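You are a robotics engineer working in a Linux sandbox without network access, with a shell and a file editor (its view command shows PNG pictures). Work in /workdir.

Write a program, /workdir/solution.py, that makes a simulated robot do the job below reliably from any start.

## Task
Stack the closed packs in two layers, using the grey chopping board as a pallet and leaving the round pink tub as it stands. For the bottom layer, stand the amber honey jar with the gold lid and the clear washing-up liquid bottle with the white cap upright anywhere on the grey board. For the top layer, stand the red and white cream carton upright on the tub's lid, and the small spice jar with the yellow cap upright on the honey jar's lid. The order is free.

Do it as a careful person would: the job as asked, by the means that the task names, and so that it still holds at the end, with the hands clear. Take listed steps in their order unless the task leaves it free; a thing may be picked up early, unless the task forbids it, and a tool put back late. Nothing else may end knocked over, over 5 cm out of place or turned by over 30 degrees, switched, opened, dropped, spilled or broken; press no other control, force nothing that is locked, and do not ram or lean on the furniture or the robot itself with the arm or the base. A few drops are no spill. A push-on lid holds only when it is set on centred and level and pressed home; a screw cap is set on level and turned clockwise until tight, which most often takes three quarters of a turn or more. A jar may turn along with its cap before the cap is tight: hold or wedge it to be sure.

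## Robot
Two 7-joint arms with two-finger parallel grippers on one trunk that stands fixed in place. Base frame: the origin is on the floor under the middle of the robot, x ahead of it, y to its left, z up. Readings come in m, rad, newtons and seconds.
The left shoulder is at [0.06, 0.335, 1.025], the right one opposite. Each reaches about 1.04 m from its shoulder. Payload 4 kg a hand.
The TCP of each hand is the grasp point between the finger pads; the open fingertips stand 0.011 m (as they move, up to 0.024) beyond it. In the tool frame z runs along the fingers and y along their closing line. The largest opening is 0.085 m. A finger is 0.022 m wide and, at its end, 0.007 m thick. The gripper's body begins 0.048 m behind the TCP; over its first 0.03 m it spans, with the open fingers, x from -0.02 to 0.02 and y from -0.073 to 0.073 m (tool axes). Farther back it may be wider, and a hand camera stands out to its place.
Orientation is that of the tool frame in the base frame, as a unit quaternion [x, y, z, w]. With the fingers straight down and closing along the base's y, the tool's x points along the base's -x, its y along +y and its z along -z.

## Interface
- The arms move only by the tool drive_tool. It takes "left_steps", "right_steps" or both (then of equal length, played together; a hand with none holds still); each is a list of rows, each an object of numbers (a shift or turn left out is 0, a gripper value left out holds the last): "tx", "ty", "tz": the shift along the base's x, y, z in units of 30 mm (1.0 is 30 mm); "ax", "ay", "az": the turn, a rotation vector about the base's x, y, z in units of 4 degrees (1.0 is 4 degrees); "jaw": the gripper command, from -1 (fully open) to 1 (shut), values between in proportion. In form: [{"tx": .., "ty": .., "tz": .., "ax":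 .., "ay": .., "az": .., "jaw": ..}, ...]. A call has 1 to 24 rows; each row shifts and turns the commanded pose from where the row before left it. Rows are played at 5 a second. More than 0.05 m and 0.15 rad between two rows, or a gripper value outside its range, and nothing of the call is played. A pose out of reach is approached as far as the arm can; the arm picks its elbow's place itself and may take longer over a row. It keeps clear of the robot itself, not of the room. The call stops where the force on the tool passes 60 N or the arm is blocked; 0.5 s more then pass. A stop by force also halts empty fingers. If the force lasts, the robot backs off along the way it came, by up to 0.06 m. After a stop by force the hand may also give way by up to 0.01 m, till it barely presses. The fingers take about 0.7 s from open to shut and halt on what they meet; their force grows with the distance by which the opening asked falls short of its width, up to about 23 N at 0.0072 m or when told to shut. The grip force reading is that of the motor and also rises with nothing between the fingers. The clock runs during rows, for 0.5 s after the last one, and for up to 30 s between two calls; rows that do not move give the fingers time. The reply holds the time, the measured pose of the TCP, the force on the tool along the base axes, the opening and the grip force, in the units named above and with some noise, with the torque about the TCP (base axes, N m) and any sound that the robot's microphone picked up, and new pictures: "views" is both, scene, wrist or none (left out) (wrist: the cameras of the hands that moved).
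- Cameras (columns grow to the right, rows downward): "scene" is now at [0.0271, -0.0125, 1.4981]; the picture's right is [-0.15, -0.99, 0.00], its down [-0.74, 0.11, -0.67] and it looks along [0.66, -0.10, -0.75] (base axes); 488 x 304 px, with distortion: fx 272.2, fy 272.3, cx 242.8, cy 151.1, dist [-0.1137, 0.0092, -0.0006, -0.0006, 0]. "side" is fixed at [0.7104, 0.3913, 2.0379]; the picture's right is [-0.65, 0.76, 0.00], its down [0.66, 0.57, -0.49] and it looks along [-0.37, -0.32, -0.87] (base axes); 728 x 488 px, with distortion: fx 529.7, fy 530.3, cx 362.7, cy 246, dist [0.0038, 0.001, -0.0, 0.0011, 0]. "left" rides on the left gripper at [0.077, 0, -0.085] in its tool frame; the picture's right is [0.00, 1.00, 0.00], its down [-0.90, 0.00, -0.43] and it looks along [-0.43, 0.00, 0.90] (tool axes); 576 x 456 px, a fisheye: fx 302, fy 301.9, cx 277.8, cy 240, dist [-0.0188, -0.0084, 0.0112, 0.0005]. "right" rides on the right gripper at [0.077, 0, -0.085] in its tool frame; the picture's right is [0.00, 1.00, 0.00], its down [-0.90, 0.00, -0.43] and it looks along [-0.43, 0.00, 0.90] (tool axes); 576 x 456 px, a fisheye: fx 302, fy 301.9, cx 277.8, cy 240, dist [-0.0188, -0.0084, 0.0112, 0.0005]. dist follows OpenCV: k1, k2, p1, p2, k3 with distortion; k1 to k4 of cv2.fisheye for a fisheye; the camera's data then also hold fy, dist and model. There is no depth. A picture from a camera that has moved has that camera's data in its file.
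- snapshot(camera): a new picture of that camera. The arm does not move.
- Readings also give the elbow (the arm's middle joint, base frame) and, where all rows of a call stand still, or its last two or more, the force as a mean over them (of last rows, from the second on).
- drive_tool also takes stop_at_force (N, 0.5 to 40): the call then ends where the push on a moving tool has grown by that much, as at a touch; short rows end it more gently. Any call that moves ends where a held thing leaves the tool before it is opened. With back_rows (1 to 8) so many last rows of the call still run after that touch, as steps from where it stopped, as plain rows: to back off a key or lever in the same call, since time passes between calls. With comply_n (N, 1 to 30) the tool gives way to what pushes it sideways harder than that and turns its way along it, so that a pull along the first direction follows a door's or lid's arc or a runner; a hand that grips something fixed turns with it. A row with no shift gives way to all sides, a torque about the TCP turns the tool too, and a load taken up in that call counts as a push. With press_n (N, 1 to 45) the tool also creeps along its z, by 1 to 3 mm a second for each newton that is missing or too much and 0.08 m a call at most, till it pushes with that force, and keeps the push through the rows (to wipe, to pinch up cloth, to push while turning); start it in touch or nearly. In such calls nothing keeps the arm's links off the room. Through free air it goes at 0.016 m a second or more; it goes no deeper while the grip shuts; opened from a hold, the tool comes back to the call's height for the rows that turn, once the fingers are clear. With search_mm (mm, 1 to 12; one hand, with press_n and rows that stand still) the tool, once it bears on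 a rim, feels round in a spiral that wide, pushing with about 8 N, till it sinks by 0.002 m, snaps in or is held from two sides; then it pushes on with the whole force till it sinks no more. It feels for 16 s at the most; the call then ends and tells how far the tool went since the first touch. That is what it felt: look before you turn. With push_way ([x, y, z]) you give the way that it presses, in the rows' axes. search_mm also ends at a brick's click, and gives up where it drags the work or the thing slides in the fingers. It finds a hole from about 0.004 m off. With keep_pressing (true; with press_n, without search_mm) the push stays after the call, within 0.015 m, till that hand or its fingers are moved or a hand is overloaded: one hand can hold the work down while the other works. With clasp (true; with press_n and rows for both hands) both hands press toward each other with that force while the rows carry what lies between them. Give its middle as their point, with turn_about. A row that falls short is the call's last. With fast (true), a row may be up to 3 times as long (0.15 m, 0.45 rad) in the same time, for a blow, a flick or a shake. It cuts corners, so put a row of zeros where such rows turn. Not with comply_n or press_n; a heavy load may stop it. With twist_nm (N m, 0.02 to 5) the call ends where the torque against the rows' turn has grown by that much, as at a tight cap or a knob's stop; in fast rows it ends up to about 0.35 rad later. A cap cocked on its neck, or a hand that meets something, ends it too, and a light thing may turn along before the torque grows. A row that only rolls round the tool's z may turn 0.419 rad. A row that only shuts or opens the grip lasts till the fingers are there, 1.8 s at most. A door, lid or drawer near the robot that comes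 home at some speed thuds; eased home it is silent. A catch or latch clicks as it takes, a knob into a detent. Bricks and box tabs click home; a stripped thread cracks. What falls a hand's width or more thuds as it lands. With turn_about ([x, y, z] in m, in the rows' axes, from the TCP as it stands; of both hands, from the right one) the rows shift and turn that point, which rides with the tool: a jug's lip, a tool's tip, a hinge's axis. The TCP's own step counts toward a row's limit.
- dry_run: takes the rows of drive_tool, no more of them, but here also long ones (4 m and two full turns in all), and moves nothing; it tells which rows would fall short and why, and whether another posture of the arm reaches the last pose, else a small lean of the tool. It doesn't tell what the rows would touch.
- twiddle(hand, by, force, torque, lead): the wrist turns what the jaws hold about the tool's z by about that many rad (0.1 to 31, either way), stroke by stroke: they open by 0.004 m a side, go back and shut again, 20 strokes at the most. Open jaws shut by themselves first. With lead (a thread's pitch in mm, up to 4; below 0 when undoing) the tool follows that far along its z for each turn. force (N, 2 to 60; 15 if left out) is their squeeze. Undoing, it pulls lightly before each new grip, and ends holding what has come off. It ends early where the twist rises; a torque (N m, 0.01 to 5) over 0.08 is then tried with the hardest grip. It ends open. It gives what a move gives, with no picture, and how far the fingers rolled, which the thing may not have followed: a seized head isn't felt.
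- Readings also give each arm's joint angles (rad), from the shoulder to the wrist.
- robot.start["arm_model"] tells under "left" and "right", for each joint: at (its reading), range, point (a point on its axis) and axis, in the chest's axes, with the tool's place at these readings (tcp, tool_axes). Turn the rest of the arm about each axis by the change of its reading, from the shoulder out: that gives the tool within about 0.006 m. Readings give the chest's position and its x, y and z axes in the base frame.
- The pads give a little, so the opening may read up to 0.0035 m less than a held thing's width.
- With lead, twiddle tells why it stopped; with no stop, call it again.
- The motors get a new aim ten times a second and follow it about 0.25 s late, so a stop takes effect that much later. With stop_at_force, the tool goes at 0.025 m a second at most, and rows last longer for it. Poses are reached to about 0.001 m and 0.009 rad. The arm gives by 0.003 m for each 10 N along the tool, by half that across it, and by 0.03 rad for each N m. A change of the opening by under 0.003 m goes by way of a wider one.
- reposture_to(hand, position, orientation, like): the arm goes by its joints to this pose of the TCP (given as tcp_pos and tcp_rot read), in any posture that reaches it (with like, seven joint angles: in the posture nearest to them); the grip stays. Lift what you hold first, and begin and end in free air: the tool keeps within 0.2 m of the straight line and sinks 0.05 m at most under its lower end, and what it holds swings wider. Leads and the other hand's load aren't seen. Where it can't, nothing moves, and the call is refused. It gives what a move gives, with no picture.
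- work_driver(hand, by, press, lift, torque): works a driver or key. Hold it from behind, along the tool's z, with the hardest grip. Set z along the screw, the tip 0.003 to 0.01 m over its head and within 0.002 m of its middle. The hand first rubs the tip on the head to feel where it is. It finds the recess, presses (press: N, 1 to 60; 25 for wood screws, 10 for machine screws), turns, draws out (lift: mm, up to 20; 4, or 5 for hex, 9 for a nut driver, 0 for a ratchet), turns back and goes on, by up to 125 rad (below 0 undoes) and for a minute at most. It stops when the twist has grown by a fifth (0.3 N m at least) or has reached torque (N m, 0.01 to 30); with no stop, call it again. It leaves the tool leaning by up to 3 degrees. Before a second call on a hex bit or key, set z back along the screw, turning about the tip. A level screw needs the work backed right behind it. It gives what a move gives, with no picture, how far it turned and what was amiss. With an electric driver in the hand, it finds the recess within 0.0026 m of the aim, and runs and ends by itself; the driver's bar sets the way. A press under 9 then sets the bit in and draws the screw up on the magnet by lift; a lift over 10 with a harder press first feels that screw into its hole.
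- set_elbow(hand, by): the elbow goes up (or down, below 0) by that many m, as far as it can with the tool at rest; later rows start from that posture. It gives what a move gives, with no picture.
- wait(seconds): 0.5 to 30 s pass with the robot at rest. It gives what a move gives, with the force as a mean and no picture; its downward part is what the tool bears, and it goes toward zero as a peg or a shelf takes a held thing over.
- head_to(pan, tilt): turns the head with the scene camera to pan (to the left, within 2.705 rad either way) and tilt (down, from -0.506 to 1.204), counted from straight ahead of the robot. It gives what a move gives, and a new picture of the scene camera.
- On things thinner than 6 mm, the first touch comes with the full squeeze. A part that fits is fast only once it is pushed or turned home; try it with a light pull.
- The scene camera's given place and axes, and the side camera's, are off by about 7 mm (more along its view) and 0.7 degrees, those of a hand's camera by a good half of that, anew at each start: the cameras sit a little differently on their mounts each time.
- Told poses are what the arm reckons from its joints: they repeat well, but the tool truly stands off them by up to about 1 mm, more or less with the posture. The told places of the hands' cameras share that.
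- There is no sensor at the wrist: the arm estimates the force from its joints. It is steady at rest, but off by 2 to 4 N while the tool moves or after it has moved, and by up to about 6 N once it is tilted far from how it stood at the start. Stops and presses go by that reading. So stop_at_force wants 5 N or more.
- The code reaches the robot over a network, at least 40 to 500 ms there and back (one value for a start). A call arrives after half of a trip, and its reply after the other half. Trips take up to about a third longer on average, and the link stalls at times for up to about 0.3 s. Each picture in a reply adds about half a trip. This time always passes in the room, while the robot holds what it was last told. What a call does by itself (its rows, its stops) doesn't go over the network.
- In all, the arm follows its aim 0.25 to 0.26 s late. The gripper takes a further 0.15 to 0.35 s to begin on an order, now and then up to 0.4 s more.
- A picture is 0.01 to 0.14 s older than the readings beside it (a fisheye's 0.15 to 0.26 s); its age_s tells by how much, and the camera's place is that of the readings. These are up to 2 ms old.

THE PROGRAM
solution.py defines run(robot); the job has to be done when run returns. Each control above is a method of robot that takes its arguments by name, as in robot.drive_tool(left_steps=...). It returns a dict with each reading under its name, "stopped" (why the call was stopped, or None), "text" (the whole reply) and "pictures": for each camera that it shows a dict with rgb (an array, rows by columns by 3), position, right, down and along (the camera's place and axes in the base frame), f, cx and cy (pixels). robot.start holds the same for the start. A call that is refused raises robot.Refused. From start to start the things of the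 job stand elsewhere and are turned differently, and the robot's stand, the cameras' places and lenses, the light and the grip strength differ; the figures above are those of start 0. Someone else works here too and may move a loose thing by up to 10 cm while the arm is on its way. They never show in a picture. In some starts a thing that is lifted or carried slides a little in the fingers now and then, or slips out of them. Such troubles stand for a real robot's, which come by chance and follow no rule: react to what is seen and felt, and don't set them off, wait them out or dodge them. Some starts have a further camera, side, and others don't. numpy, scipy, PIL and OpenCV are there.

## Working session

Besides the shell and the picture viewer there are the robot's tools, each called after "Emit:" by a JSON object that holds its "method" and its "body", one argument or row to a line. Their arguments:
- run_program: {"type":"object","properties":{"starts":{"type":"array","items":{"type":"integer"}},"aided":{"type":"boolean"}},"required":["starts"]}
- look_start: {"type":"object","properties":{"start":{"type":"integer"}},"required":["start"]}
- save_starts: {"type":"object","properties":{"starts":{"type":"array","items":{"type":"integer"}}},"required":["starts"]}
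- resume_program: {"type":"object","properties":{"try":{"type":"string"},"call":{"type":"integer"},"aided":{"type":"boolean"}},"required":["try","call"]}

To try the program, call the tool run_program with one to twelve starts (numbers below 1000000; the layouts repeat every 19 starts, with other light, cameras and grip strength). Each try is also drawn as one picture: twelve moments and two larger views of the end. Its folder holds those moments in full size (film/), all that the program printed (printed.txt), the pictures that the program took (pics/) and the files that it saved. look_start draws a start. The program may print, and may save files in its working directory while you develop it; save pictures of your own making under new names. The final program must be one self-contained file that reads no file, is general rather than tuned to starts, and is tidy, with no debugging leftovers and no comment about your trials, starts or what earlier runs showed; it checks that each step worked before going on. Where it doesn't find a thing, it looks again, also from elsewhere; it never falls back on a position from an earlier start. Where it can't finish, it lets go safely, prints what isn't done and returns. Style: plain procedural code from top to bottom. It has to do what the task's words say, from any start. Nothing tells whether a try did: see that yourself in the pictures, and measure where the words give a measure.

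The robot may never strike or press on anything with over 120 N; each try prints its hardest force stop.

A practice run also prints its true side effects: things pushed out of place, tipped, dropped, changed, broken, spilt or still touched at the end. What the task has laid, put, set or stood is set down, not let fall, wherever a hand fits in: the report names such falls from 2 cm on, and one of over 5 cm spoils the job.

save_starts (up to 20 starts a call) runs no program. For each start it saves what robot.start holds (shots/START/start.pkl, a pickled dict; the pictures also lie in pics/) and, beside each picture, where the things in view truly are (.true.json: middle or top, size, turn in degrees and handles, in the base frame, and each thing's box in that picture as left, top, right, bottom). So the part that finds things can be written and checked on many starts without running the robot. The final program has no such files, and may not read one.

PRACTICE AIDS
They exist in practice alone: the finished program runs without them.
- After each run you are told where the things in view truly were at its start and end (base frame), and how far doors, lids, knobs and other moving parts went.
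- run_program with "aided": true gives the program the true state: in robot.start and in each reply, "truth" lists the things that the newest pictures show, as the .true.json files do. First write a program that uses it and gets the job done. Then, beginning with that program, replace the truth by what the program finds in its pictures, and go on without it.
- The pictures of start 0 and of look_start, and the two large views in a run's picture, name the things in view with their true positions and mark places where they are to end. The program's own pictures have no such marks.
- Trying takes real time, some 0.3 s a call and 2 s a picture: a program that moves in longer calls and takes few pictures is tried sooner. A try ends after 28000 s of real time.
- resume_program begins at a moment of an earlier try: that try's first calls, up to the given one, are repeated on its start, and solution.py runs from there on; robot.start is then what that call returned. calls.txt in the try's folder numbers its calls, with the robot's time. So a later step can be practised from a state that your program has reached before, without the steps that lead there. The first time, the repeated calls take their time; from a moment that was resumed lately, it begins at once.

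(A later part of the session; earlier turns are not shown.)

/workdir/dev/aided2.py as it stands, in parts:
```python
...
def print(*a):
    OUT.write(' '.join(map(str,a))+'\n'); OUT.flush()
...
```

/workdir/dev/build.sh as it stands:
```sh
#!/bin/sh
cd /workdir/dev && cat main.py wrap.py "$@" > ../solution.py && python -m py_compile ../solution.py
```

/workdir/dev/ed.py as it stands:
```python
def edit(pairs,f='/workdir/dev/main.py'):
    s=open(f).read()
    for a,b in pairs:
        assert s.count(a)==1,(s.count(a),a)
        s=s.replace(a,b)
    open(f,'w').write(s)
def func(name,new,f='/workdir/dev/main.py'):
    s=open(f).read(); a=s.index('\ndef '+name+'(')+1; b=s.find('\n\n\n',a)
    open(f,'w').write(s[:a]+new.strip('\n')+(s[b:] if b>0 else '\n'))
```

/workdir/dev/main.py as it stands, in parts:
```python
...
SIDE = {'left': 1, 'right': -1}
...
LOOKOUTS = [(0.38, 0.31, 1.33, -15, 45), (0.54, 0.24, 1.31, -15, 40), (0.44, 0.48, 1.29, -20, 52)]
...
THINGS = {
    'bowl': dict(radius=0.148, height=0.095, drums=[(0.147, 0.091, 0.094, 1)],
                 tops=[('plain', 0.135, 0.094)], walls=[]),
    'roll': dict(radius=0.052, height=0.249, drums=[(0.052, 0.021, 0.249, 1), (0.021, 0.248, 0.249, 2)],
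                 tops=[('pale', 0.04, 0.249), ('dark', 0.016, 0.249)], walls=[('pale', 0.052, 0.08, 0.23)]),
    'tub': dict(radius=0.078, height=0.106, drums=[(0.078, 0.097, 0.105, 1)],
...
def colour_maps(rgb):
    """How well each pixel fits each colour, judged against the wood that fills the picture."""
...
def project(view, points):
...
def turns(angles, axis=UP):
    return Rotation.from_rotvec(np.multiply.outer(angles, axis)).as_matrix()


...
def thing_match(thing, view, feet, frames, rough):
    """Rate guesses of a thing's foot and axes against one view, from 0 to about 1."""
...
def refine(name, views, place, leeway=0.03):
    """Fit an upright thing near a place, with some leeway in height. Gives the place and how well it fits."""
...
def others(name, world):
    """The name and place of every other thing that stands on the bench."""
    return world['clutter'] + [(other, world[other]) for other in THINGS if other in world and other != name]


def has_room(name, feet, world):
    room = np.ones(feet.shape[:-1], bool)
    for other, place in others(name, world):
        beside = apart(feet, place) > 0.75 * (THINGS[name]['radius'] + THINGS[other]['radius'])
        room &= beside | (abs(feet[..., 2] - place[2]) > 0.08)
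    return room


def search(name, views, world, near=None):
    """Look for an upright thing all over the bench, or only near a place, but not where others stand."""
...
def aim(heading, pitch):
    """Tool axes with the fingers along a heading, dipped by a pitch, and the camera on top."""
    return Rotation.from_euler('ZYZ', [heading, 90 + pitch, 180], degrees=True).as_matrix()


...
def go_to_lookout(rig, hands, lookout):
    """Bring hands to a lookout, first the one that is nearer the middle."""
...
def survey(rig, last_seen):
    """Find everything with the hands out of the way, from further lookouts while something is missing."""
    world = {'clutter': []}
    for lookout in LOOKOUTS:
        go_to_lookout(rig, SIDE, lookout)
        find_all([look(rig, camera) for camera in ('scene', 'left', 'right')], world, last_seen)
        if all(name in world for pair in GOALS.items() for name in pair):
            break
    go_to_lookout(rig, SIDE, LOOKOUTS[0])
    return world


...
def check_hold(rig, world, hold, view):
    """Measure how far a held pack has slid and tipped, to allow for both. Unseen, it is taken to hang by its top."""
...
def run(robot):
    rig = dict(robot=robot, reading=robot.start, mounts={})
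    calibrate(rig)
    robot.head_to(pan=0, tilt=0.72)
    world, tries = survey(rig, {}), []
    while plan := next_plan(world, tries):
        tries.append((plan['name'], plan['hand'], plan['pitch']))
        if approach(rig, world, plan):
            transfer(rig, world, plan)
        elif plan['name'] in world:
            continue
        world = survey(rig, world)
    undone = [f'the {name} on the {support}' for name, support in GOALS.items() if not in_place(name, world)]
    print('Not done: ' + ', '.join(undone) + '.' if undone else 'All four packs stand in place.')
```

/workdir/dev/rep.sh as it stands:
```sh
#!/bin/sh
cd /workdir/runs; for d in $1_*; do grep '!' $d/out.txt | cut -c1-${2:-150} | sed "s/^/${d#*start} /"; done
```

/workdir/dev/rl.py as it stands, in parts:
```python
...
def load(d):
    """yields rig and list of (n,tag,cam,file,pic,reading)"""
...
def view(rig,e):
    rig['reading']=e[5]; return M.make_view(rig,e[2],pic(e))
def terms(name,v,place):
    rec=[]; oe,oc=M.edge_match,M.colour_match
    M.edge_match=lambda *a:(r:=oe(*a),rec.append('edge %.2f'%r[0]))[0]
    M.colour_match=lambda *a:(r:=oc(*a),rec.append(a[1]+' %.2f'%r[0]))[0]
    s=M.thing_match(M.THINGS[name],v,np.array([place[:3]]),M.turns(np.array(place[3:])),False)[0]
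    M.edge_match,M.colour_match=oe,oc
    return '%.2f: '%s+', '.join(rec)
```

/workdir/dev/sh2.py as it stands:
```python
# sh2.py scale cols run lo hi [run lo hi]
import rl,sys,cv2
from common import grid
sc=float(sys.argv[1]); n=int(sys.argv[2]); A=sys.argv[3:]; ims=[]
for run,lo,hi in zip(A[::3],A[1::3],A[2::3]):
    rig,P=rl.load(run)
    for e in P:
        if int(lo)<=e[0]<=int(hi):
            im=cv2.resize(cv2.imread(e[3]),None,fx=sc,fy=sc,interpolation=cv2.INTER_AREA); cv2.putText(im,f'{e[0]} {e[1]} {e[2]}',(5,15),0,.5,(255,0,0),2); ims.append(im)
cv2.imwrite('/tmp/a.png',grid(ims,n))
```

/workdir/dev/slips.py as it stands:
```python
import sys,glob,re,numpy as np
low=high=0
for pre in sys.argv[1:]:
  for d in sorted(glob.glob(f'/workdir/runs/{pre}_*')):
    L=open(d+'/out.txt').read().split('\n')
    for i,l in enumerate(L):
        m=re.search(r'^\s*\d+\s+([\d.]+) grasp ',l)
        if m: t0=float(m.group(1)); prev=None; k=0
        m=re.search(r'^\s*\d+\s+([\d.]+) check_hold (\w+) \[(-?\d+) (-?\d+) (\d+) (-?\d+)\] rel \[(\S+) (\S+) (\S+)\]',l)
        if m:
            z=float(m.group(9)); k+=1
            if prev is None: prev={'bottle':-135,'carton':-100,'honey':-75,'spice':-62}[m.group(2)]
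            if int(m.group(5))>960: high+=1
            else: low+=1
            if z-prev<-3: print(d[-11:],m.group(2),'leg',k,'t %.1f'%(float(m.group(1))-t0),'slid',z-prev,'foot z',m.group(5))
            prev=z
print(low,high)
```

View /tmp/a.png

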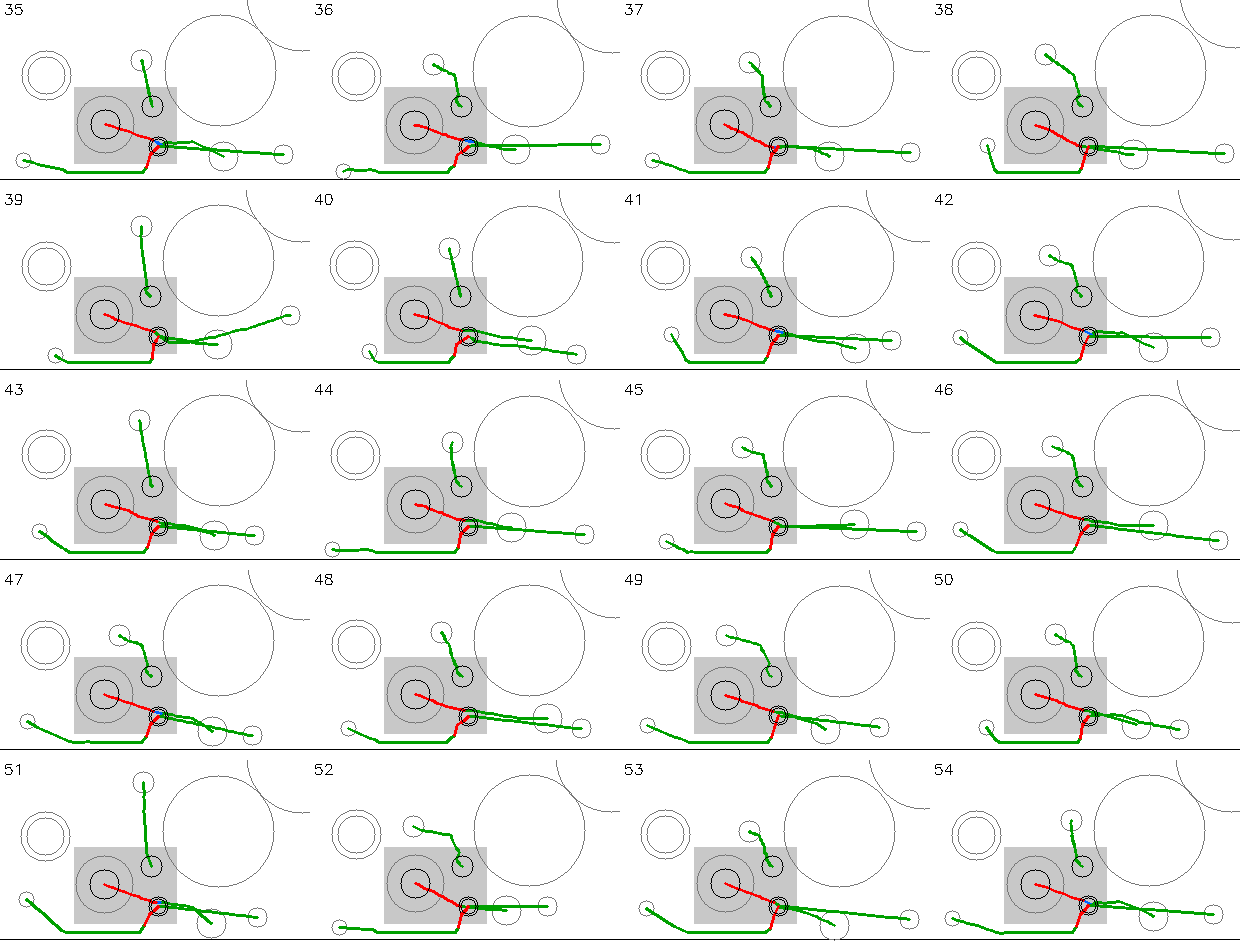

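```bash
cd /workdir/dev && export OMP_NUM_THREADS=1 OPENBLAS_NUM_THREADS=1; cat > t26.py <<'EOF'
# replay check_hold on recorded carries; print where it differs from the logged result
import sys,re,glob,time,numpy as np,main as M,rl
for run in sys.argv[1:]:
    rig,P=rl.load(run); E={e[0]:e for e in P}; n=0; T=0
    for l in open(f'../runs/{run}/out.txt'):
        A=lambda v:np.array(v.split(),float)/1000
        m=re.search(r'grasp .*name=(\w+) hand=(\w+).*first=\(([\d.]+) \[(.*?)\] \[(.*?)\]',l)
        if m: h=dict(name=m[1],hand=m[2],first=(float(m[3]),A(m[4]),A(m[5])),top=A(m[4]))
        m=re.search(r'^\s*(\d+).*check_hold \w+ \[.*?\] rel \[(.*?)\] pitch ([\d.]+)',l)
        if m:
            v=rl.view(rig,E[int(m[1])]); fits=[]; f=M.find_held; M.find_held=lambda *a:(r:=f(*a),fits.append(r[1]))[0]
            t=time.time(); M.check_hold(rig,{},h,v); T+=time.time()-t; M.find_held=f; n+=1
            rel=M.aim(0,h['pitch'])@h['foot']
            if abs(rel-A(m[2])).max()>.003: print(run,m[1],h['name'],'was',m[2],m[3],'now',(rel*1000).round(),round(h['pitch'],1),'shift',(M.aim(0,h['first'][0])@(h['top']-h['first'][1])*1000).round(),'fit %.2f'%fits[0])
    print(run,n,'checks, s each %.2f'%(T/n))
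EOF
(python t26.py 016_start75 016_start74 016_start72 > /tmp/o1 2>&1 &) ; python t26.py 016_start76 015_start60 015_start58 > /tmp/o2 2>&1; sleep 15; cat /tmp/o1 /tmp/o2 | cut -c1-170
```

```text
016_start75 194 spice was -35 -0 -104 60.9 now [-12.  -0. -91.] 49.7 shift [-22.  -0. -30.] fit 0.56
016_start75 197 spice was -1 -0 -102 42.8 now [-12.  -0. -89.] 49.7 shift [-25.  -0. -28.] fit 0.31
016_start75 200 spice was -37 -0 -109 61.0 now [-12.  -0. -92.] 49.7 shift [-22.   0. -30.] fit 0.56
016_start75 206 spice was -38 -0 -113 61.0 now [-12.  -0. -93.] 49.7 shift [-23.  -0. -31.] fit 0.54
016_start75 212 spice was -38 -0 -112 61.2 now [-12.  -0. -93.] 49.7 shift [-23.  -0. -32.] fit 0.56
016_start75 51 checks, s each 0.29
016_start74 72 carton was 19 -1 -111 32.4 now [  15.   -1. -112.] 34.1 shift [ 11.   0. -13.] fit 0.50
016_start74 76 carton was 19 -1 -112 32.1 now [  15.   -1. -112.] 34.1 shift [ 12.   0. -14.] fit 0.51
016_start74 48 checks, s each 0.27
016_start72 41 checks, s each 0.27
016_start76 42 checks, s each 0.27
015_start60 40 checks, s each 0.28
015_start58 38 checks, s each 0.26
```

```bash
cd /workdir/dev && ./build.sh && echo ok
```

```text
ok
```

Emit:
{"method": "run_program", "body": {
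  "starts": [75,76,81,82,83,84,85,86,87,88,89,90]
}}

```text
start 75: the program ran to its end; ended at 430 s after 214 calls; force stops 0; side effects: none; picture: runs/017_start75/film.png
truly, at the start (base frame, m): bottle of washing-up liquid middle [0.834, 0.004, 1.006], turned 144.0 degrees; grey chopping board top [0.67, 0.015, 0.908], turned -90.0 degrees; jar of honey middle [0.595, -0.42, 0.964], turned -22.0 degrees; single cream carton middle [0.587, -0.209, 0.974], turned 55.0 degrees; lid middle [0.67, 0.07, 1.009], turned -90.0 degrees; spice jar middle [0.576, 0.259, 0.95], turned 112.0 degrees; lid middle [0.587, -0.209, 1.039], turned 55.0 degrees; lid middle [0.576, 0.259, 0.994], turned 112.0 degrees; lid middle [0.595, -0.42, 1.017], turned -22.0 degrees; tub of beetroot dip middle [0.67, 0.07, 0.959], turned -90.0 degrees; grey chopping board middle [0.67, 0.015, 0.904], turned -90.0 degrees
truly, at the end (base frame, m): bottle of washing-up liquid middle [0.717, -0.053, 1.014], turned 136.0 degrees; jar of honey middle [0.618, -0.071, 0.964], turned 11.0 degrees; single cream carton middle [0.67, 0.07, 1.08], turned 66.0 degrees; lid middle [0.67, 0.07, 1.009], turned -90.0 degrees; spice jar middle [0.618, -0.07, 1.074], turned 94.0 degrees; lid middle [0.618, -0.07, 1.119], turned 94.0 degrees; lid middle [0.67, 0.07, 1.145], turned 66.0 degrees
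All four packs stand in place.

start 76: the program ran to its end; ended at 350 s after 205 calls; force stops 0; side effects: none; picture: runs/017_start76/film.png
truly, at the start (base frame, m): bottle of washing-up liquid middle [0.754, 0.097, 1.006], turned -83.0 degrees; jar of honey middle [0.49, -0.374, 0.964], turned -129.0 degrees; single cream carton middle [0.489, -0.137, 0.974], turned 5.0 degrees; lid middle [0.57, 0.12, 1.009], turned -90.0 degrees; spice jar middle [0.516, 0.247, 0.95], turned 179.0 degrees; lid middle [0.489, -0.137, 1.039], turned 5.0 degrees; lid middle [0.49, -0.374, 1.017], turned -129.0 degrees; second board on the long bench middle [0.537, -0.25, 0.904], turned -90.0 degrees; far board on the long bench middle [0.55, 0.53, 0.904], turned -90.0 degrees; lid middle [0.516, 0.247, 0.994], turned 179.0 degrees
truly, at the end (base frame, m): bottle of washing-up liquid middle [0.618, -0.003, 1.014], turned -95.0 degrees; grey chopping board top [0.57, 0.065, 0.908], turned -90.0 degrees; jar of honey middle [0.515, -0.02, 0.964], turned -77.0 degrees; single cream carton middle [0.57, 0.12, 1.08], turned 43.0 degrees; lid middle [0.57, 0.12, 1.009], turned -90.0 degrees; spice jar middle [0.514, -0.019, 1.074], turned 172.0 degrees; lid middle [0.57, 0.12, 1.145], turned 43.0 degrees; lid middle [0.514, -0.019, 1.119], turned 172.0 degrees; far kitchen roll middle [0.699, 0.276, 1.035], turned 60.0 degrees; lid middle [0.618, -0.003, 1.115], turned -95.0 degrees; lid middle [0.515, -0.02, 1.017], turned -77.0 degrees
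All four packs stand in place.

start 81: the program ran to its end; ended at 316 s after 208 calls; force stops 0; side effects: none; picture: runs/017_start81/film.png
truly, at the start (base frame, m): bottle of washing-up liquid middle [0.891, 0.079, 1.006], turned -140.0 degrees; grey chopping board top [0.67, 0.115, 0.908], turned -90.0 degrees; jar of honey middle [0.587, -0.223, 0.964], turned -154.0 degrees; single cream carton middle [0.588, -0.121, 0.974], turned -99.0 degrees; lid middle [0.67, 0.17, 1.009], turned -90.0 degrees; spice jar middle [0.6, 0.342, 0.95], turned 75.0 degrees; lid middle [0.588, -0.121, 1.039], turned -99.0 degrees; lid middle [0.587, -0.223, 1.017], turned -154.0 degrees; lid middle [0.6, 0.342, 0.994], turned 75.0 degrees; tub of beetroot dip middle [0.67, 0.17, 0.959], turned -90.0 degrees; second board on the long bench middle [0.637, -0.2, 0.904], turned -90.0 degrees
truly, at the end (base frame, m): bottle of washing-up liquid middle [0.718, 0.048, 1.014], turned -147.0 degrees; grey chopping board top [0.67, 0.115, 0.908], turned -90.0 degrees; jar of honey middle [0.614, 0.028, 0.964], turned -133.0 degrees; single cream carton middle [0.671, 0.17, 1.08], turned -105.0 degrees; lid middle [0.67, 0.17, 1.009], turned -90.0 degrees; spice jar middle [0.615, 0.028, 1.074], turned 45.0 degrees; lid middle [0.671, 0.17, 1.145], turned -105.0 degrees; lid middle [0.615, 0.028, 1.119], turned 45.0 degrees
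All four packs stand in place.

start 82: the program ran to its end; ended at 396 s after 209 calls; force stops 0; side effects: none; picture: runs/017_start82/film.png
truly, at the start (base frame, m): bottle of washing-up liquid middle [0.784, 0.073, 1.006], turned 164.0 degrees; grey chopping board top [0.62, 0.115, 0.908], turned -90.0 degrees; jar of honey middle [0.541, -0.277, 0.964], turned 64.0 degrees; single cream carton middle [0.561, -0.085, 0.974], turned 106.0 degrees; lid middle [0.62, 0.17, 1.009], turned -90.0 degrees; spice jar middle [0.501, 0.386, 0.95], turned 5.0 degrees; lid middle [0.561, -0.085, 1.039], turned 106.0 degrees; lid middle [0.541, -0.277, 1.017], turned 64.0 degrees; lid middle [0.501, 0.386, 0.994], turned 5.0 degrees; tub of beetroot dip middle [0.62, 0.17, 0.959], turned -90.0 degrees; second board on the long bench middle [0.587, -0.2, 0.904], turned -90.0 degrees; grey chopping board middle [0.62, 0.115, 0.904], turned -90.0 degrees
truly, at the end (base frame, m): bottle of washing-up liquid middle [0.669, 0.049, 1.014], turned 159.0 degrees; grey chopping board top [0.62, 0.115, 0.908], turned -90.0 degrees; jar of honey middle [0.565, 0.028, 0.964], turned 92.0 degrees; single cream carton middle [0.622, 0.171, 1.08], turned 128.0 degrees; lid middle [0.62, 0.17, 1.009], turned -90.0 degrees; spice jar middle [0.565, 0.03, 1.074], turned -22.0 degrees; lid middle [0.622, 0.171, 1.145], turned 128.0 degrees; lid middle [0.565, 0.03, 1.119], turned -22.0 degrees; lid middle [0.669, 0.049, 1.115], turned 159.0 degrees
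All four packs stand in place.

start 83: the program ran to its end; ended at 395 s after 234 calls; force stops 0; side effects: none; picture: runs/017_start83/film.png
truly, at the start (base frame, m): bottle of washing-up liquid middle [0.772, 0.073, 1.006], turned -137.0 degrees; grey chopping board top [0.62, 0.065, 0.908], turned -90.0 degrees; jar of honey middle [0.547, -0.382, 0.964], turned -9.0 degrees; single cream carton middle [0.569, -0.221, 0.974], turned 176.0 degrees; lid middle [0.62, 0.12, 1.009], turned -90.0 degrees; spice jar middle [0.521, 0.274, 0.95], turned -3.0 degrees; lid middle [0.569, -0.221, 1.039], turned 176.0 degrees; lid middle [0.547, -0.382, 1.017], turned -9.0 degrees; lid middle [0.521, 0.274, 0.994], turned -3.0 degrees; far board on the long bench middle [0.6, 0.53, 0.904], turned -90.0 degrees; second board on the long bench middle [0.587, -0.25, 0.904], turned -90.0 degrees
truly, at the end (base frame, m): bottle of washing-up liquid middle [0.667, -0.004, 1.014], turned -141.0 degrees; jar of honey middle [0.564, -0.02, 0.964], turned 29.0 degrees; single cream carton middle [0.621, 0.12, 1.08], turned -142.0 degrees; lid middle [0.62, 0.12, 1.009], turned -90.0 degrees; spice jar middle [0.565, -0.02, 1.074], turned -31.0 degrees; lid middle [0.621, 0.12, 1.145], turned -142.0 degrees; lid middle [0.565, -0.02, 1.119], turned -31.0 degrees
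All four packs stand in place.

start 84: the program ran to its end; ended at 333 s after 211 calls; force stops 0; side effects: none; picture: runs/017_start84/film.png
truly, at the start (base frame, m): bottle of washing-up liquid middle [0.773, 0.075, 1.006], turned -120.0 degrees; jar of honey middle [0.522, -0.359, 0.964], turned -151.0 degrees; single cream carton middle [0.561, -0.191, 0.974], turned -7.0 degrees; lid middle [0.62, 0.12, 1.009], turned -90.0 degrees; spice jar middle [0.554, 0.317, 0.95], turned 142.0 degrees; lid middle [0.561, -0.191, 1.039], turned -7.0 degrees; lid middle [0.522, -0.359, 1.017], turned -151.0 degrees; lid middle [0.554, 0.317, 0.994], turned 142.0 degrees; tub of beetroot dip middle [0.62, 0.12, 0.959], turned -90.0 degrees; grey chopping board middle [0.62, 0.065, 0.904], turned -90.0 degrees; second board on the long bench middle [0.587, -0.25, 0.904], turned -90.0 degrees; lid middle [0.773, 0.075, 1.107], turned -120.0 degrees
truly, at the end (base frame, m): bottle of washing-up liquid middle [0.669, -0.001, 1.014], turned -129.0 degrees; jar of honey middle [0.563, -0.024, 0.964], turned -116.0 degrees; single cream carton middle [0.621, 0.12, 1.08], turned 38.0 degrees; lid middle [0.62, 0.12, 1.009], turned -90.0 degrees; spice jar middle [0.564, -0.025, 1.074], turned 109.0 degrees; lid middle [0.621, 0.12, 1.145], turned 38.0 degrees; lid middle [0.564, -0.025, 1.119], turned 109.0 degrees
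All four packs stand in place.

start 85: the program ran to its end; ended at 351 s after 214 calls; force stops 0; side effects: none; picture: runs/017_start85/film.png
truly, at the start (base frame, m): bottle of washing-up liquid middle [0.726, 0.083, 1.006], turned -150.0 degrees; jar of honey middle [0.463, -0.268, 0.964], turned 97.0 degrees; single cream carton middle [0.475, -0.164, 0.974], turned -54.0 degrees; lid middle [0.57, 0.12, 1.009], turned -90.0 degrees; spice jar middle [0.5, 0.323, 0.95], turned -130.0 degrees; lid middle [0.475, -0.164, 1.039], turned -54.0 degrees; lid middle [0.463, -0.268, 1.017], turned 97.0 degrees; lid middle [0.5, 0.323, 0.994], turned -130.0 degrees; tub of beetroot dip middle [0.57, 0.12, 0.959], turned -90.0 degrees; grey chopping board middle [0.57, 0.065, 0.904], turned -90.0 degrees; lid middle [0.726, 0.083, 1.107], turned -150.0 degrees; second board on the long bench middle [0.537, -0.25, 0.904], turned -90.0 degrees; far kitchen roll middle [0.699, 0.276, 1.035], turned 60.0 degrees
truly, at the end (base frame, m): bottle of washing-up liquid middle [0.619, -0.003, 1.014], turned -160.0 degrees; jar of honey middle [0.516, -0.025, 0.964], turned 142.0 degrees; single cream carton middle [0.57, 0.119, 1.08], turned -24.0 degrees; lid middle [0.57, 0.12, 1.009], turned -90.0 degrees; spice jar middle [0.516, -0.025, 1.074], turned 178.0 degrees; lid middle [0.57, 0.119, 1.145], turned -24.0 degrees; lid middle [0.516, -0.025, 1.119], turned 178.0 degrees; far kitchen roll middle [0.699, 0.276, 1.035], turned 60.0 degrees; lid middle [0.516, -0.025, 1.017], turned 142.0 degrees; lid middle [0.619, -0.003, 1.115], turned -160.0 degrees
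All four packs stand in place.

start 86: the program ran to its end; ended at 373 s after 216 calls; force stops 0; side effects: none; picture: runs/017_start86/film.png
truly, at the start (base frame, m): bottle of washing-up liquid middle [0.782, 0.002, 1.006], turned 90.0 degrees; grey chopping board top [0.62, 0.015, 0.908], turned -90.0 degrees; jar of honey middle [0.527, -0.364, 0.964], turned -77.0 degrees; single cream carton middle [0.554, -0.276, 0.974], turned 169.0 degrees; lid middle [0.62, 0.07, 1.009], turned -90.0 degrees; spice jar middle [0.53, 0.247, 0.95], turned -57.0 degrees; lid middle [0.554, -0.276, 1.039], turned 169.0 degrees; lid middle [0.53, 0.247, 0.994], turned -57.0 degrees; lid middle [0.527, -0.364, 1.017], turned -77.0 degrees; tub of beetroot dip middle [0.62, 0.07, 0.959], turned -90.0 degrees; grey chopping board middle [0.62, 0.015, 0.904], turned -90.0 degrees; second board on the long bench middle [0.587, -0.3, 0.904], turned -90.0 degrees; lid middle [0.782, 0.002, 1.107], turned 90.0 degrees
truly, at the end (base frame, m): bottle of washing-up liquid middle [0.668, -0.051, 1.014], turned 82.0 degrees; jar of honey middle [0.566, -0.07, 0.964], turned -45.0 degrees; single cream carton middle [0.618, 0.069, 1.08], turned 127.0 degrees; lid middle [0.62, 0.07, 1.009], turned -90.0 degrees; spice jar middle [0.565, -0.069, 1.074], turned -80.0 degrees; lid middle [0.565, -0.069, 1.119], turned -80.0 degrees; lid middle [0.618, 0.069, 1.145], turned 127.0 degrees; lid middle [0.566, -0.07, 1.017], turned -45.0 degrees; lid middle [0.668, -0.051, 1.115], turned 82.0 degrees
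All four packs stand in place.

start 87: the program ran to its end; ended at 316 s after 203 calls; force stops 0; side effects: none; picture: runs/017_start87/film.png
truly, at the start (base frame, m): bottle of washing-up liquid middle [0.726, 0.117, 1.006], turned 139.0 degrees; jar of honey middle [0.485, -0.286, 0.964], turned -54.0 degrees; single cream carton middle [0.478, -0.145, 0.974], turned -160.0 degrees; lid middle [0.57, 0.12, 1.009], turned -90.0 degrees; spice jar middle [0.49, 0.326, 0.95], turned -113.0 degrees; lid middle [0.478, -0.145, 1.039], turned -160.0 degrees; lid middle [0.485, -0.286, 1.017], turned -54.0 degrees; lid middle [0.49, 0.326, 0.994], turned -113.0 degrees; tub of beetroot dip middle [0.57, 0.12, 0.959], turned -90.0 degrees; second board on the long bench middle [0.537, -0.25, 0.904], turned -90.0 degrees; grey chopping board middle [0.57, 0.065, 0.904], turned -90.0 degrees; lid middle [0.726, 0.117, 1.107], turned 139.0 degrees; far kitchen roll middle [0.699, 0.276, 1.035], turned 60.0 degrees
truly, at the end (base frame, m): bottle of washing-up liquid middle [0.62, -0.001, 1.014], turned 116.0 degrees; jar of honey middle [0.515, -0.02, 0.964], turned -16.0 degrees; single cream carton middle [0.57, 0.121, 1.08], turned -137.0 degrees; lid middle [0.57, 0.12, 1.009], turned -90.0 degrees; spice jar middle [0.514, -0.02, 1.074], turned -130.0 degrees; lid middle [0.57, 0.121, 1.145], turned -137.0 degrees; lid middle [0.514, -0.02, 1.119], turned -130.0 degrees; far kitchen roll middle [0.699, 0.276, 1.035], turned 60.0 degrees; lid middle [0.62, -0.001, 1.115], turned 116.0 degrees; lid middle [0.515, -0.02, 1.017], turned -16.0 degrees
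All four packs stand in place.

start 88: the program ran to its end; ended at 370 s after 200 calls; force stops 0; side effects: none; picture: runs/017_start88/film.png
truly, at the start (base frame, m): bottle of washing-up liquid middle [0.78, 0.018, 1.006], turned 78.0 degrees; grey chopping board top [0.62, 0.015, 0.908], turned -90.0 degrees; jar of honey middle [0.527, -0.311, 0.964], turned 41.0 degrees; single cream carton middle [0.541, -0.198, 0.974], turned 170.0 degrees; lid middle [0.62, 0.07, 1.009], turned -90.0 degrees; spice jar middle [0.534, 0.198, 0.95], turned -81.0 degrees; lid middle [0.541, -0.198, 1.039], turned 170.0 degrees; lid middle [0.534, 0.198, 0.994], turned -81.0 degrees; lid middle [0.527, -0.311, 1.017], turned 41.0 degrees; tub of beetroot dip middle [0.62, 0.07, 0.959], turned -90.0 degrees; second board on the long bench middle [0.587, -0.3, 0.904], turned -90.0 degrees; grey chopping board middle [0.62, 0.015, 0.904], turned -90.0 degrees; far kitchen roll middle [0.749, 0.226, 1.035], turned 60.0 degrees
truly, at the end (base frame, m): bottle of washing-up liquid middle [0.668, -0.053, 1.014], turned 79.0 degrees; jar of honey middle [0.565, -0.071, 0.964], turned 66.0 degrees; single cream carton middle [0.621, 0.069, 1.08], turned -144.0 degrees; lid middle [0.62, 0.07, 1.009], turned -90.0 degrees; spice jar middle [0.566, -0.071, 1.074], turned -104.0 degrees; lid middle [0.566, -0.071, 1.119], turned -104.0 degrees; lid middle [0.621, 0.069, 1.145], turned -144.0 degrees; lid middle [0.565, -0.071, 1.017], turned 66.0 degrees; lid middle [0.668, -0.053, 1.115], turned 79.0 degrees
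All four packs stand in place.

start 89: the program ran to its end; ended at 417 s after 217 calls; force stops 0; side effects: none; picture: runs/017_start89/film.png
truly, at the start (base frame, m): bottle of washing-up liquid middle [0.891, 0.018, 1.006], turned 99.0 degrees; jar of honey middle [0.533, -0.283, 0.964], turned -155.0 degrees; single cream carton middle [0.516, -0.162, 0.974], turned 72.0 degrees; lid middle [0.62, 0.12, 1.009], turned -90.0 degrees; spice jar middle [0.581, 0.326, 0.95], turned 1.0 degrees; lid middle [0.516, -0.162, 1.039], turned 72.0 degrees; lid middle [0.533, -0.283, 1.017], turned -155.0 degrees; lid middle [0.581, 0.326, 0.994], turned 1.0 degrees; tub of beetroot dip middle [0.62, 0.12, 0.959], turned -90.0 degrees; second board on the long bench middle [0.587, -0.25, 0.904], turned -90.0 degrees; grey chopping board middle [0.62, 0.065, 0.904], turned -90.0 degrees
truly, at the end (base frame, m): bottle of washing-up liquid middle [0.668, 0.001, 1.014], turned 96.0 degrees; jar of honey middle [0.568, -0.021, 0.964], turned -133.0 degrees; single cream carton middle [0.624, 0.119, 1.08], turned 69.0 degrees; lid middle [0.62, 0.12, 1.009], turned -90.0 degrees; spice jar middle [0.567, -0.021, 1.074], turned -30.0 degrees; lid middle [0.624, 0.119, 1.145], turned 69.0 degrees; lid middle [0.567, -0.021, 1.119], turned -30.0 degrees
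All four packs stand in place.

start 90: the program ran to its end; ended at 361 s after 199 calls; force stops 0; side effects: none; picture: runs/017_start90/film.png
truly, at the start (base frame, m): bottle of washing-up liquid middle [0.822, 0.126, 1.006], turned -95.0 degrees; grey chopping board top [0.67, 0.065, 0.908], turned -90.0 degrees; jar of honey middle [0.611, -0.229, 0.964], turned 4.0 degrees; single cream carton middle [0.6, -0.12, 0.974], turned 7.0 degrees; lid middle [0.67, 0.12, 1.009], turned -90.0 degrees; spice jar middle [0.556, 0.319, 0.95], turned -113.0 degrees; lid middle [0.6, -0.12, 1.039], turned 7.0 degrees; lid middle [0.611, -0.229, 1.017], turned 4.0 degrees; lid middle [0.556, 0.319, 0.994], turned -113.0 degrees; tub of beetroot dip middle [0.67, 0.12, 0.959], turned -90.0 degrees; second board on the long bench middle [0.637, -0.25, 0.904], turned -90.0 degrees
truly, at the end (base frame, m): bottle of washing-up liquid middle [0.717, -0.004, 1.014], turned -122.0 degrees; grey chopping board top [0.67, 0.065, 0.908], turned -90.0 degrees; jar of honey middle [0.614, -0.026, 0.964], turned 22.0 degrees; single cream carton middle [0.672, 0.121, 1.08], turned 35.0 degrees; lid middle [0.67, 0.12, 1.009], turned -90.0 degrees; spice jar middle [0.614, -0.026, 1.074], turned -145.0 degrees; lid middle [0.672, 0.121, 1.145], turned 35.0 degrees; lid middle [0.614, -0.026, 1.119], turned -145.0 degrees
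All four packs stand in place.
```

```bash
cd /workdir && cp dev/main.py dev/main_017.py && dev/rep.sh 017 150 | grep -v "REFUSED reposture" | grep -v "resting_place"; python dev/slips.py 017 | awk '{printf "%s %s L%s d%s z%s | ", $1,$2,$4,$8,$11}' | sed 's/start//g'; echo; grep -n -B3 -A4 "MOVED" runs/016_start73/out.txt | cut -c1-330
```

```text
83 107  209.0 find_all !MISSING ['carton']
83 172  309.1 approach !FAIL
86  65  136.6 check_hold carton [553 -276 907 1394] rel [3 1 -115] pitch 48.5 !LOOSE w 0.0548 F [0.6, 0.4, 2.7]
86  72  146.3 regrip !REGRIP carton [554 -274 908 1396] True
017_86 carton L1 d-15.0 z907 | 017_89 carton L9 d-4.0 z1030 | 017_89 honey L7 d-5.0 z915 | 346 112 L d z | 
143-165  265.4 grasp {name=spice hand=left origin=([579 336 899] -0.16) held=True seen=True firm=True heading=-0.23 pitch=50.12 top=[26 -0 -30] foot=[-40 -0 48] first=(50.12 [26 -0 -30] [-40 -0 48])}0.0424
144-167  267.3 find_held 0.86
145-167  267.3 check_hold spice [579 336 920 -4] rel [1 0 -63] pitch 50.0  w 0.0424 F [-0.4, -1.7, -1.7]
146:168  267.3 keep_track !MOVED {clutter=0 tub=[669 121 908 0] carton=[671 118 1014 -322] bottle=[720 1 908 -391] honey=[620 -25 908 509] spice=[579 336 920 -4] board=[669 64 908 -2]}
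147-170  270.5 find_held 0.86
148-170  270.5 check_hold spice [572 297 919 -56] rel [-0 0 -63] pitch 50.8  w 0.042 F [0.4, -2.4, -1.7]
149-173  273.4 find_held 0.93
150-173  273.4 check_hold spice [566 258 920 -122] rel [-0 0 -63] pitch 50.9  w 0.042 F [-1.0, 0.9, -0.9]
```

```bash
cd /workdir && grep -E "^(10[0-9]|11[0-4]|16[0-9]|17[0-9]|18[0-2]) " runs/017_start83/out.txt | grep -v "find_held\|REFUSED" | sed 's/clutter=(.*)) tub/tub/' | cut -c1-230; grep " survey" runs/016_start73/out.txt | sed 's/clutter=(.*)) tub/tub/' | cut -c1-200; cd dev; export OMP_NUM_THREADS=1; python sh2.py 0.8 3 017_start83 106 107 017_start83 172 172
```

```text
100  198.1 check_hold carton [621 120 1013 678] rel [-1 1 -99] pitch 42.1  w 0.0552 F [1.3, 0.4, -3.0]
100  198.1 set_down True
107  209.0 refine   find_all bowl ([760 -180 900 0] 0.62)
107  209.0 refine   find_all bowl ([961 -398 902 0] 0.53)
107  209.0 refine   find_all roll ([748 277 898 0] 0.11)
107  209.0 refine   find_all roll ([748 277 898 0] 0.11)
107  209.0 refine   find_all tub ([621 120 908 0] 0.57)
107  209.0 refine   find_all carton ([616 114 1014 714] 0.26)
107  209.0 refine   find_all bottle ([665 -6 908 -503] 0.56)
107  209.0 refine   find_all honey ([548 -384 904 0] 0.41)
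107  209.0 refine   find_all spice ([522 276 895 0] 0.43)
107  209.0 refine   find_all carton ([620 118 1012 697] 0.27)
107  209.0 find_board ([618 66 908 1] 0.44)
107  209.0 find_all !MISSING ['carton']
112  219.8 refine   find_all bowl ([1041 279 901 0] 0.38)
112  219.8 refine   find_all bowl ([1124 -52 895 0] 0.30)
112  219.8 refine   find_all roll ([750 277 899 0] 0.46)
112  219.8 refine   find_all roll ([825 593 898 0] 0.21)
112  219.8 refine   find_all carton ([622 121 1014 656] 0.48)
114  227.5 survey {tub=[621 120 908 0] bottle=[665 -6 908 -503] honey=[548 -384 904 0] spice=[522 276 895 0] board=[618 66 908 1] carton=[622 121 1014 656]}
114  227.5 next_plan {name=honey hand=right pitch=50 first=-5.68 last=31.89 cost=0.07}
166  297.2 refine   find_all bowl ([760 -181 899 0] 0.62)
166  297.2 refine   find_all bowl ([962 -402 900 0] 0.52)
166  297.2 refine   find_all roll ([750 276 897 0] 0.25)
166  297.2 refine   find_all roll ([827 593 897 0] 0.19)
166  297.2 refine   find_all tub ([620 120 908 0] 0.53)
166  297.2 refine   find_all carton ([622 121 1014 675] 0.36)
166  297.2 refine   find_all bottle ([664 -8 908 -503] 0.56)
166  297.2 refine   find_all honey ([563 -21 908 549] 0.51)
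166  297.2 refine   find_all spice ([522 274 895 0] 0.55)
166  297.2 find_board ([618 66 908 -0] 0.45)
166  297.2 survey {tub=[620 120 908 0] carton=[622 121 1014 675] bottle=[664 -8 908 -503] honey=[563 -21 908 549] spice=[522 274 895 0] board=[618 66 908 -0]}
166  297.2 next_plan {name=spice hand=left pitch=50 first=-7.50 last=-35.32 cost=0.16}
170  306.5 refine   approach spice ([522 274 895 0] 0.75)
172  309.1 refine   approach spice ([520 275 901 0] 0.19)
172  309.1 refine   approach spice ([505 310 899 0] 0.21)
172  309.1 refine   approach spice ([505 310 898 0] 0.22)
172  309.1 approach !FAIL
177  314.2 refine   find_all bowl ([761 -180 899 0] 0.61)
177  314.2 refine   find_all bowl ([961 -402 901 0] 0.54)
177  314.2 refine   find_all roll ([749 277 897 0] 0.19)
177  314.2 refine   find_all roll ([749 277 897 0] 0.19)
177  314.2 refine   find_all tub ([620 121 908 0] 0.52)
177  314.2 refine   find_all carton ([622 122 1014 654] 0.30)
177  314.2 refine   find_all bottle ([664 -8 908 -503] 0.55)
177  314.2 refine   find_all honey ([562 -23 908 549] 0.50)
177  314.2 refine   find_all spice ([522 275 895 0] 0.47)
177  314.2 find_board ([618 67 908 -5] 0.46)
177  314.2 survey {tub=[620 121 908 0] carton=[622 122 1014 654] bottle=[664 -8 908 -503] honey=[562 -23 908 549] spice=[522 275 895 0] board=[618 67 908 -5]}
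177  314.2 next_plan {name=spice hand=left pitch=50 first=-7.43 last=-35.48 cost=0.16}
181  323.8 refine   approach spice ([521 275 896 0] 0.76)
 18   39.5 survey {tub=[670 119 908 0] carton=[586 -190 910 621] bottle=[836 25 904 0] honey=[591 -345 909 0] spice=[578 333 903 0] board=[669 64 908 -2]}
 52  103.8 survey {tub=[671 118 908 0] carton=[587 -191 910 615] bottle=[721 -0 908 -391] honey=[591 -346 909 0] spice=[578 333 903 0] board=[669 63 908 3]}
104  180.5 survey {tub=[672 119 908 0] carton=[672 117 1014 -306] bottle=[722 -0 908 -391] honey=[591 -346 909 0] spice=[579 333 903 0] board=[670 64 908 3]}
153  243.5 survey {tub=[671 118 908 0] carton=[671 118 1014 -322] bottle=[720 1 908 -391] honey=[620 -25 908 509] spice=[578 334 903 0] board=[669 64 908 -2]}
214  326.1 survey {tub=[671 117 908 0] carton=[669 117 1014 -320] bottle=[718 -1 908 -391] spice=[615 -25 1024 -569] honey=[619 -26 908 509] board=[668 63 908 2]}
```

View /tmp/a.png

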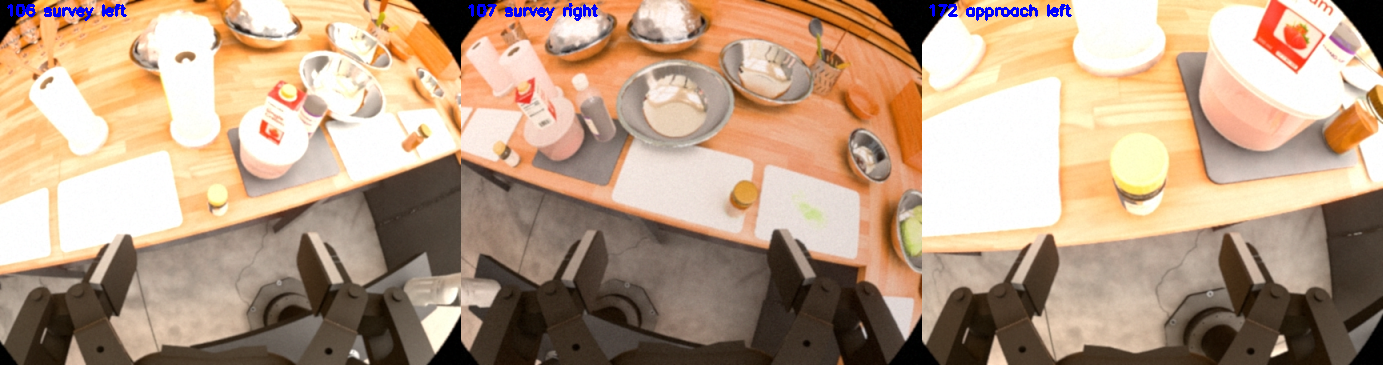

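```bash
cd /workdir/dev && export OMP_NUM_THREADS=1 OPENBLAS_NUM_THREADS=1; grep -E "^(18[0-9]|19[0-5]) " ../runs/017_start83/out.txt | grep -E "refine|find_held" | cut -c1-100; cat > /tmp/t.py <<'EOF'
import sys; sys.path.insert(0,'/workdir/dev')
import numpy as np,cv2,main as M,rl
rig,P=rl.load('017_start83'); E={e[0]:e for e in P}
def info(rgb,px):
    image = cv2.GaussianBlur(rgb.astype(np.float32), (0, 0), 0.8)
    high, low = image.max(2), image.min(2)
    neutral = image[(high > 70) & (high < 245) & (low > 0.75 * high)]
    g=np.median(neutral / neutral.mean(1, keepdims=True), 0); image/=g
    hsv = cv2.cvtColor(image / 255, cv2.COLOR_RGB2HSV); hue, sat, val = cv2.split(hsv)
    m=(hue > 15) & (hue < 37) & (sat > 0.3) & (val > 0.45)
    u,v=px.round().astype(int)
    return 'gain',g.round(2),'wood',m.sum(),np.median(hsv[m],0).round(2),'px',rgb[v,u],hsv[v,u].round(2)
for n,name,pl in [(172,'spice',[.521,.274,.9,0]),(170,'spice',[.522,.274,.895,0]),(106,'carton',[.621,.120,1.014,.66]),(107,'carton',[.621,.120,1.014,.66]),(106,'roll',[.749,.276,.898,0]),(107,'roll',[.749,.276,.9,0])]:
    v=rl.view(rig,E[n]); p,f=M.refine(name,[v],np.array(pl))
    print(n,name,(p*1000).round(),rl.terms(name,v,p),*info(v['rgb'],M.project(v,p[:3]+M.THINGS[name]['height']*M.UP)))
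EOF
python /tmp/t.py
```

```text
181  323.8 refine   approach spice ([521 275 896 0] 0.76)
183  326.1 refine   approach spice ([520 275 900 0] 0.55)
185  329.9 refine   approach spice ([521 275 900 0] 0.79)
187  333.5 refine   approach spice ([521 275 899 0] 0.78)
189  337.1 refine   grasp spice ([522 274 900 0] 0.80)
189  337.1 find_held 0.86
191  339.1 find_held 0.87
194  342.9 find_held 0.89
172 spice [520. 275. 902.   0.] 0.20: edge 0.62, yellow 0.32, yellow 1.00, dark 0.26 gain [1.11 0.99 0.9 ] wood 6546 [31.61  0.53  0.8 ] px [255 255 201] [109.79   0.13   1.01]
170 spice [521. 275. 899.   0.] 0.79: edge 0.72, yellow 1.00, yellow 1.00, dark 0.33 gain [1.11 0.99 0.9 ] wood 23537 [33.4   0.45  0.89] px [255 249 182] [87.07  0.19  0.98]
106 carton [ 623.  124. 1016.  667.] 0.21: edge 0.40, yellow 0.56, red 0.70 gain [1.11 1.   0.9 ] wood 22674 [31.79  0.52  0.88] px [255 255 201] [108.04   0.13   1.  ]
107 carton [ 616.  113. 1015.  719.] 0.36: edge 0.35, yellow 1.00, red 0.77 gain [1.11 0.99 0.9 ] wood 69368 [26.22  0.48  0.81] px [250 207 153] [43.16  0.25  0.89]
106 roll [753. 277. 895.   0.] 0.16: edge 0.39, pale 1.00, dark 0.30, pale 1.00 gain [1.11 1.   0.9 ] wood 22674 [31.79  0.52  0.88] px [192 162 133] [33.44  0.12  0.7 ]
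107 roll [762. 293. 891.   0.] 0.09: edge 0.33, pale 1.00, dark 0.20, pale 0.90 gain [1.11 0.99 0.9 ] wood 69368 [26.22  0.48  0.81] px [160 115  82] [30.28  0.32  0.58]
```

```bash
cd /workdir/dev && export OMP_NUM_THREADS=1 OPENBLAS_NUM_THREADS=1; cat > /tmp/e.py <<'EOF'
import sys; sys.path.insert(0,'/workdir/dev')
from ed import *
edit([
('''    high, low = image.max(2), image.min(2)
''','''    high, low, overexposed = image.max(2), image.min(2), image > 250
'''),
('''    hsv = cv2.cvtColor(image / 255, cv2.COLOR_RGB2HSV)
''','''    image = np.where(overexposed, image.max(2, keepdims=True), image)
    hsv = cv2.cvtColor(image / 255, cv2.COLOR_RGB2HSV)
'''),
('''            break
    go_to_lookout(rig, SIDE, LOOKOUTS[0])
    return world''','''            break
    # What is no longer seen is still kept clear of.
    world['clutter'] += [(name, place) for name, place in others(None, last_seen)
                         if name not in world and has_room(name, place, world)]
    go_to_lookout(rig, SIDE, LOOKOUTS[0])
    return world'''),
("survey(rig, {}), []", "survey(rig, {'clutter': []}), []"),
])
EOF
python /tmp/e.py; python /tmp/t.py | cut -c1-90
cat > t27.py <<'EOF'
# old against new colour maps at logged places (approach views and surveys)
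import sys,re,glob,numpy as np,main as M,main_017 as O,rl
rows=[]
for pre in sys.argv[1:]:
  for d in sorted(glob.glob(f'../runs/{pre}_*')):
    run=d.split('/')[-1]; rig,P=rl.load(run); E={e[0]:e for e in P}; C={}
    def V(n):
        if n not in C: v=rl.view(rig,E[n]); C[n]=(dict(v,colours=O.colour_maps(v['rgb'])),v)
        return C[n]
    for n,tag,name,p in re.findall(r'(\d+) +[\d.]+ refine +(\w+) (\w+) \(\[(.*?)\]',open(d+'/out.txt').read()):
        n=int(n); p=np.array(p.split(),float)/1000
        g=p+np.random.default_rng(0).uniform(-.0006,.0006,(30,4))
        f=[np.sqrt(np.mean([M.thing_match(M.THINGS[name],V(k)[j],g[:,:3],M.turns(g[:,3]),False)**2 for k in ([n-1,n] if tag=='find_all' else [n])],0)).max() for j in (0,1)]
        rows.append((tag=='find_all',name,*f))
        if f[1]<f[0]-.05: print(run,n,tag,name,np.round(f,2))
for s in (True,False):
    for name in M.THINGS:
        a=np.array([r[2:] for r in rows if r[:2]==(s,name)])
        if len(a): print('survey' if s else 'near',name,len(a),'min',a.min(0).round(2),'p5',np.percentile(a,5,0).round(2),end=' | ')
EOF
(python t27.py 016 > /tmp/o1 2>&1 &); python t27.py 017 > /tmp/o2 2>&1; sleep 10; cat /tmp/o1; echo; cat /tmp/o2; echo; cat t21.py | head -30
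```

```text
172 spice [520. 275. 901.   0.] 0.47: edge 0.62, yellow 0.80, yellow 1.00, dark 0.26 gain 
170 spice [521. 275. 899.   0.] 0.79: edge 0.72, yellow 1.00, yellow 1.00, dark 0.33 gain 
106 carton [ 623.  121. 1013.  631.] 0.39: edge 0.47, yellow 0.85, red 0.77 gain [1.11 1. 
107 carton [ 616.  113. 1015.  719.] 0.36: edge 0.35, yellow 1.00, red 0.77 gain [1.11 0.9
106 roll [753. 277. 895.   0.] 0.16: edge 0.39, pale 1.00, dark 0.30, pale 1.00 gain [1.11
107 roll [762. 293. 891.   0.] 0.09: edge 0.33, pale 1.00, dark 0.20, pale 0.90 gain [1.11
survey bowl 120 min [0.34 0.34] p5 [0.4 0.4] | survey roll 120 min [0.31 0.31] p5 [0.35 0.35] | survey tub 60 min [0.37 0.37] p5 [0.44 0.44] | survey carton 61 min [0.29 0.29] p5 [0.33 0.33] | survey bottle 60 min [0.41 0.41] p5 [0.45 0.45] | survey honey 60 min [0.08 0.08] p5 [0.11 0.11] | survey spice 60 min [0.5 0.5] p5 [0.51 0.51] | near carton 64 min [0.47 0.47] p5 [0.58 0.58] | near bottle 62 min [0.47 0.47] p5 [0.52 0.52] | near honey 66 min [0.62 0.62] p5 [0.66 0.66] | near spice 64 min [0.62 0.62] p5 [0.67 0.67] | 
survey bowl 124 min [0.33 0.33] p5 [0.4 0.4] | survey roll 124 min [0.12 0.12] p5 [0.2 0.2] | survey tub 61 min [0.42 0.42] p5 [0.44 0.44] | survey carton 64 min [0.26 0.26] p5 [0.31 0.35] | survey bottle 61 min [0.44 0.44] p5 [0.5 0.5] | survey honey 61 min [0.09 0.09] p5 [0.12 0.12] | survey spice 61 min [0.36 0.37] p5 [0.49 0.49] | near carton 62 min [0.57 0.57] p5 [0.58 0.58] | near bottle 60 min [0.44 0.44] p5 [0.49 0.49] | near honey 60 min [0.64 0.64] p5 [0.66 0.66] | near spice 64 min [0.19 0.22] p5 [0.56 0.6 ] | 
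# full search on saved surveys: true fits and best false fits; optional gain to imitate other exposures
import rl,numpy as np,main as M,cv2,glob,re,sys
gain=float(sys.argv[1]); which=[int(x) for x in sys.argv[2].split(',')]
op=rl.pic
rl.pic=lambda e: (p:=op(e),dict(p,rgb=np.clip(p['rgb']*gain,0,255).astype(np.uint8)))[1]
for pre in sys.argv[3:]:
 for d in sorted(glob.glob(f'../runs/{pre}*')):
  rig,P=rl.load(d.split('/')[-1])
  S=re.findall(r'(\d+) +[\d.]+ survey (.*)',open(d+'/out.txt').read())
  for k in which:
    n1=int(S[k][0]); n0=int(S[k-1][0]) if k else 0
    W={n:np.array(v.split(),float)/1000 for n,v in re.findall(r'(\w+)=\[([-\d ]+)\]',S[k][1])}
    V=[rl.view(rig,e) for e in [e for e in P if e[1]=='survey' and n0<e[0]<=n1][:3]]
    rec={}; os_=M.search
    def s(n,*a,**kw):
        r=os_(n,*a,**kw); rec[n]=r; return r
    M.search=s; w={'clutter':[]}; M.find_all(V,w,{}); M.search=os_
    o=[]
    for n in ('tub','carton','bottle','honey','spice'):
        if n not in W: continue
        w2=dict(w,clutter=w['clutter']+[(n,W[n])]); p,f=M.search(n,V,w2)
        o.append('%s %.2f%s/%.2f%s'%(n[:3],rec[n][1],'' if M.apart(rec[n][0],W[n])<.01 else ' WRONG',f,' FP%s'%(p[:2].round(2)) if f>.25 else ''))
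    print(d[-11:],k,*o,flush=True)
```

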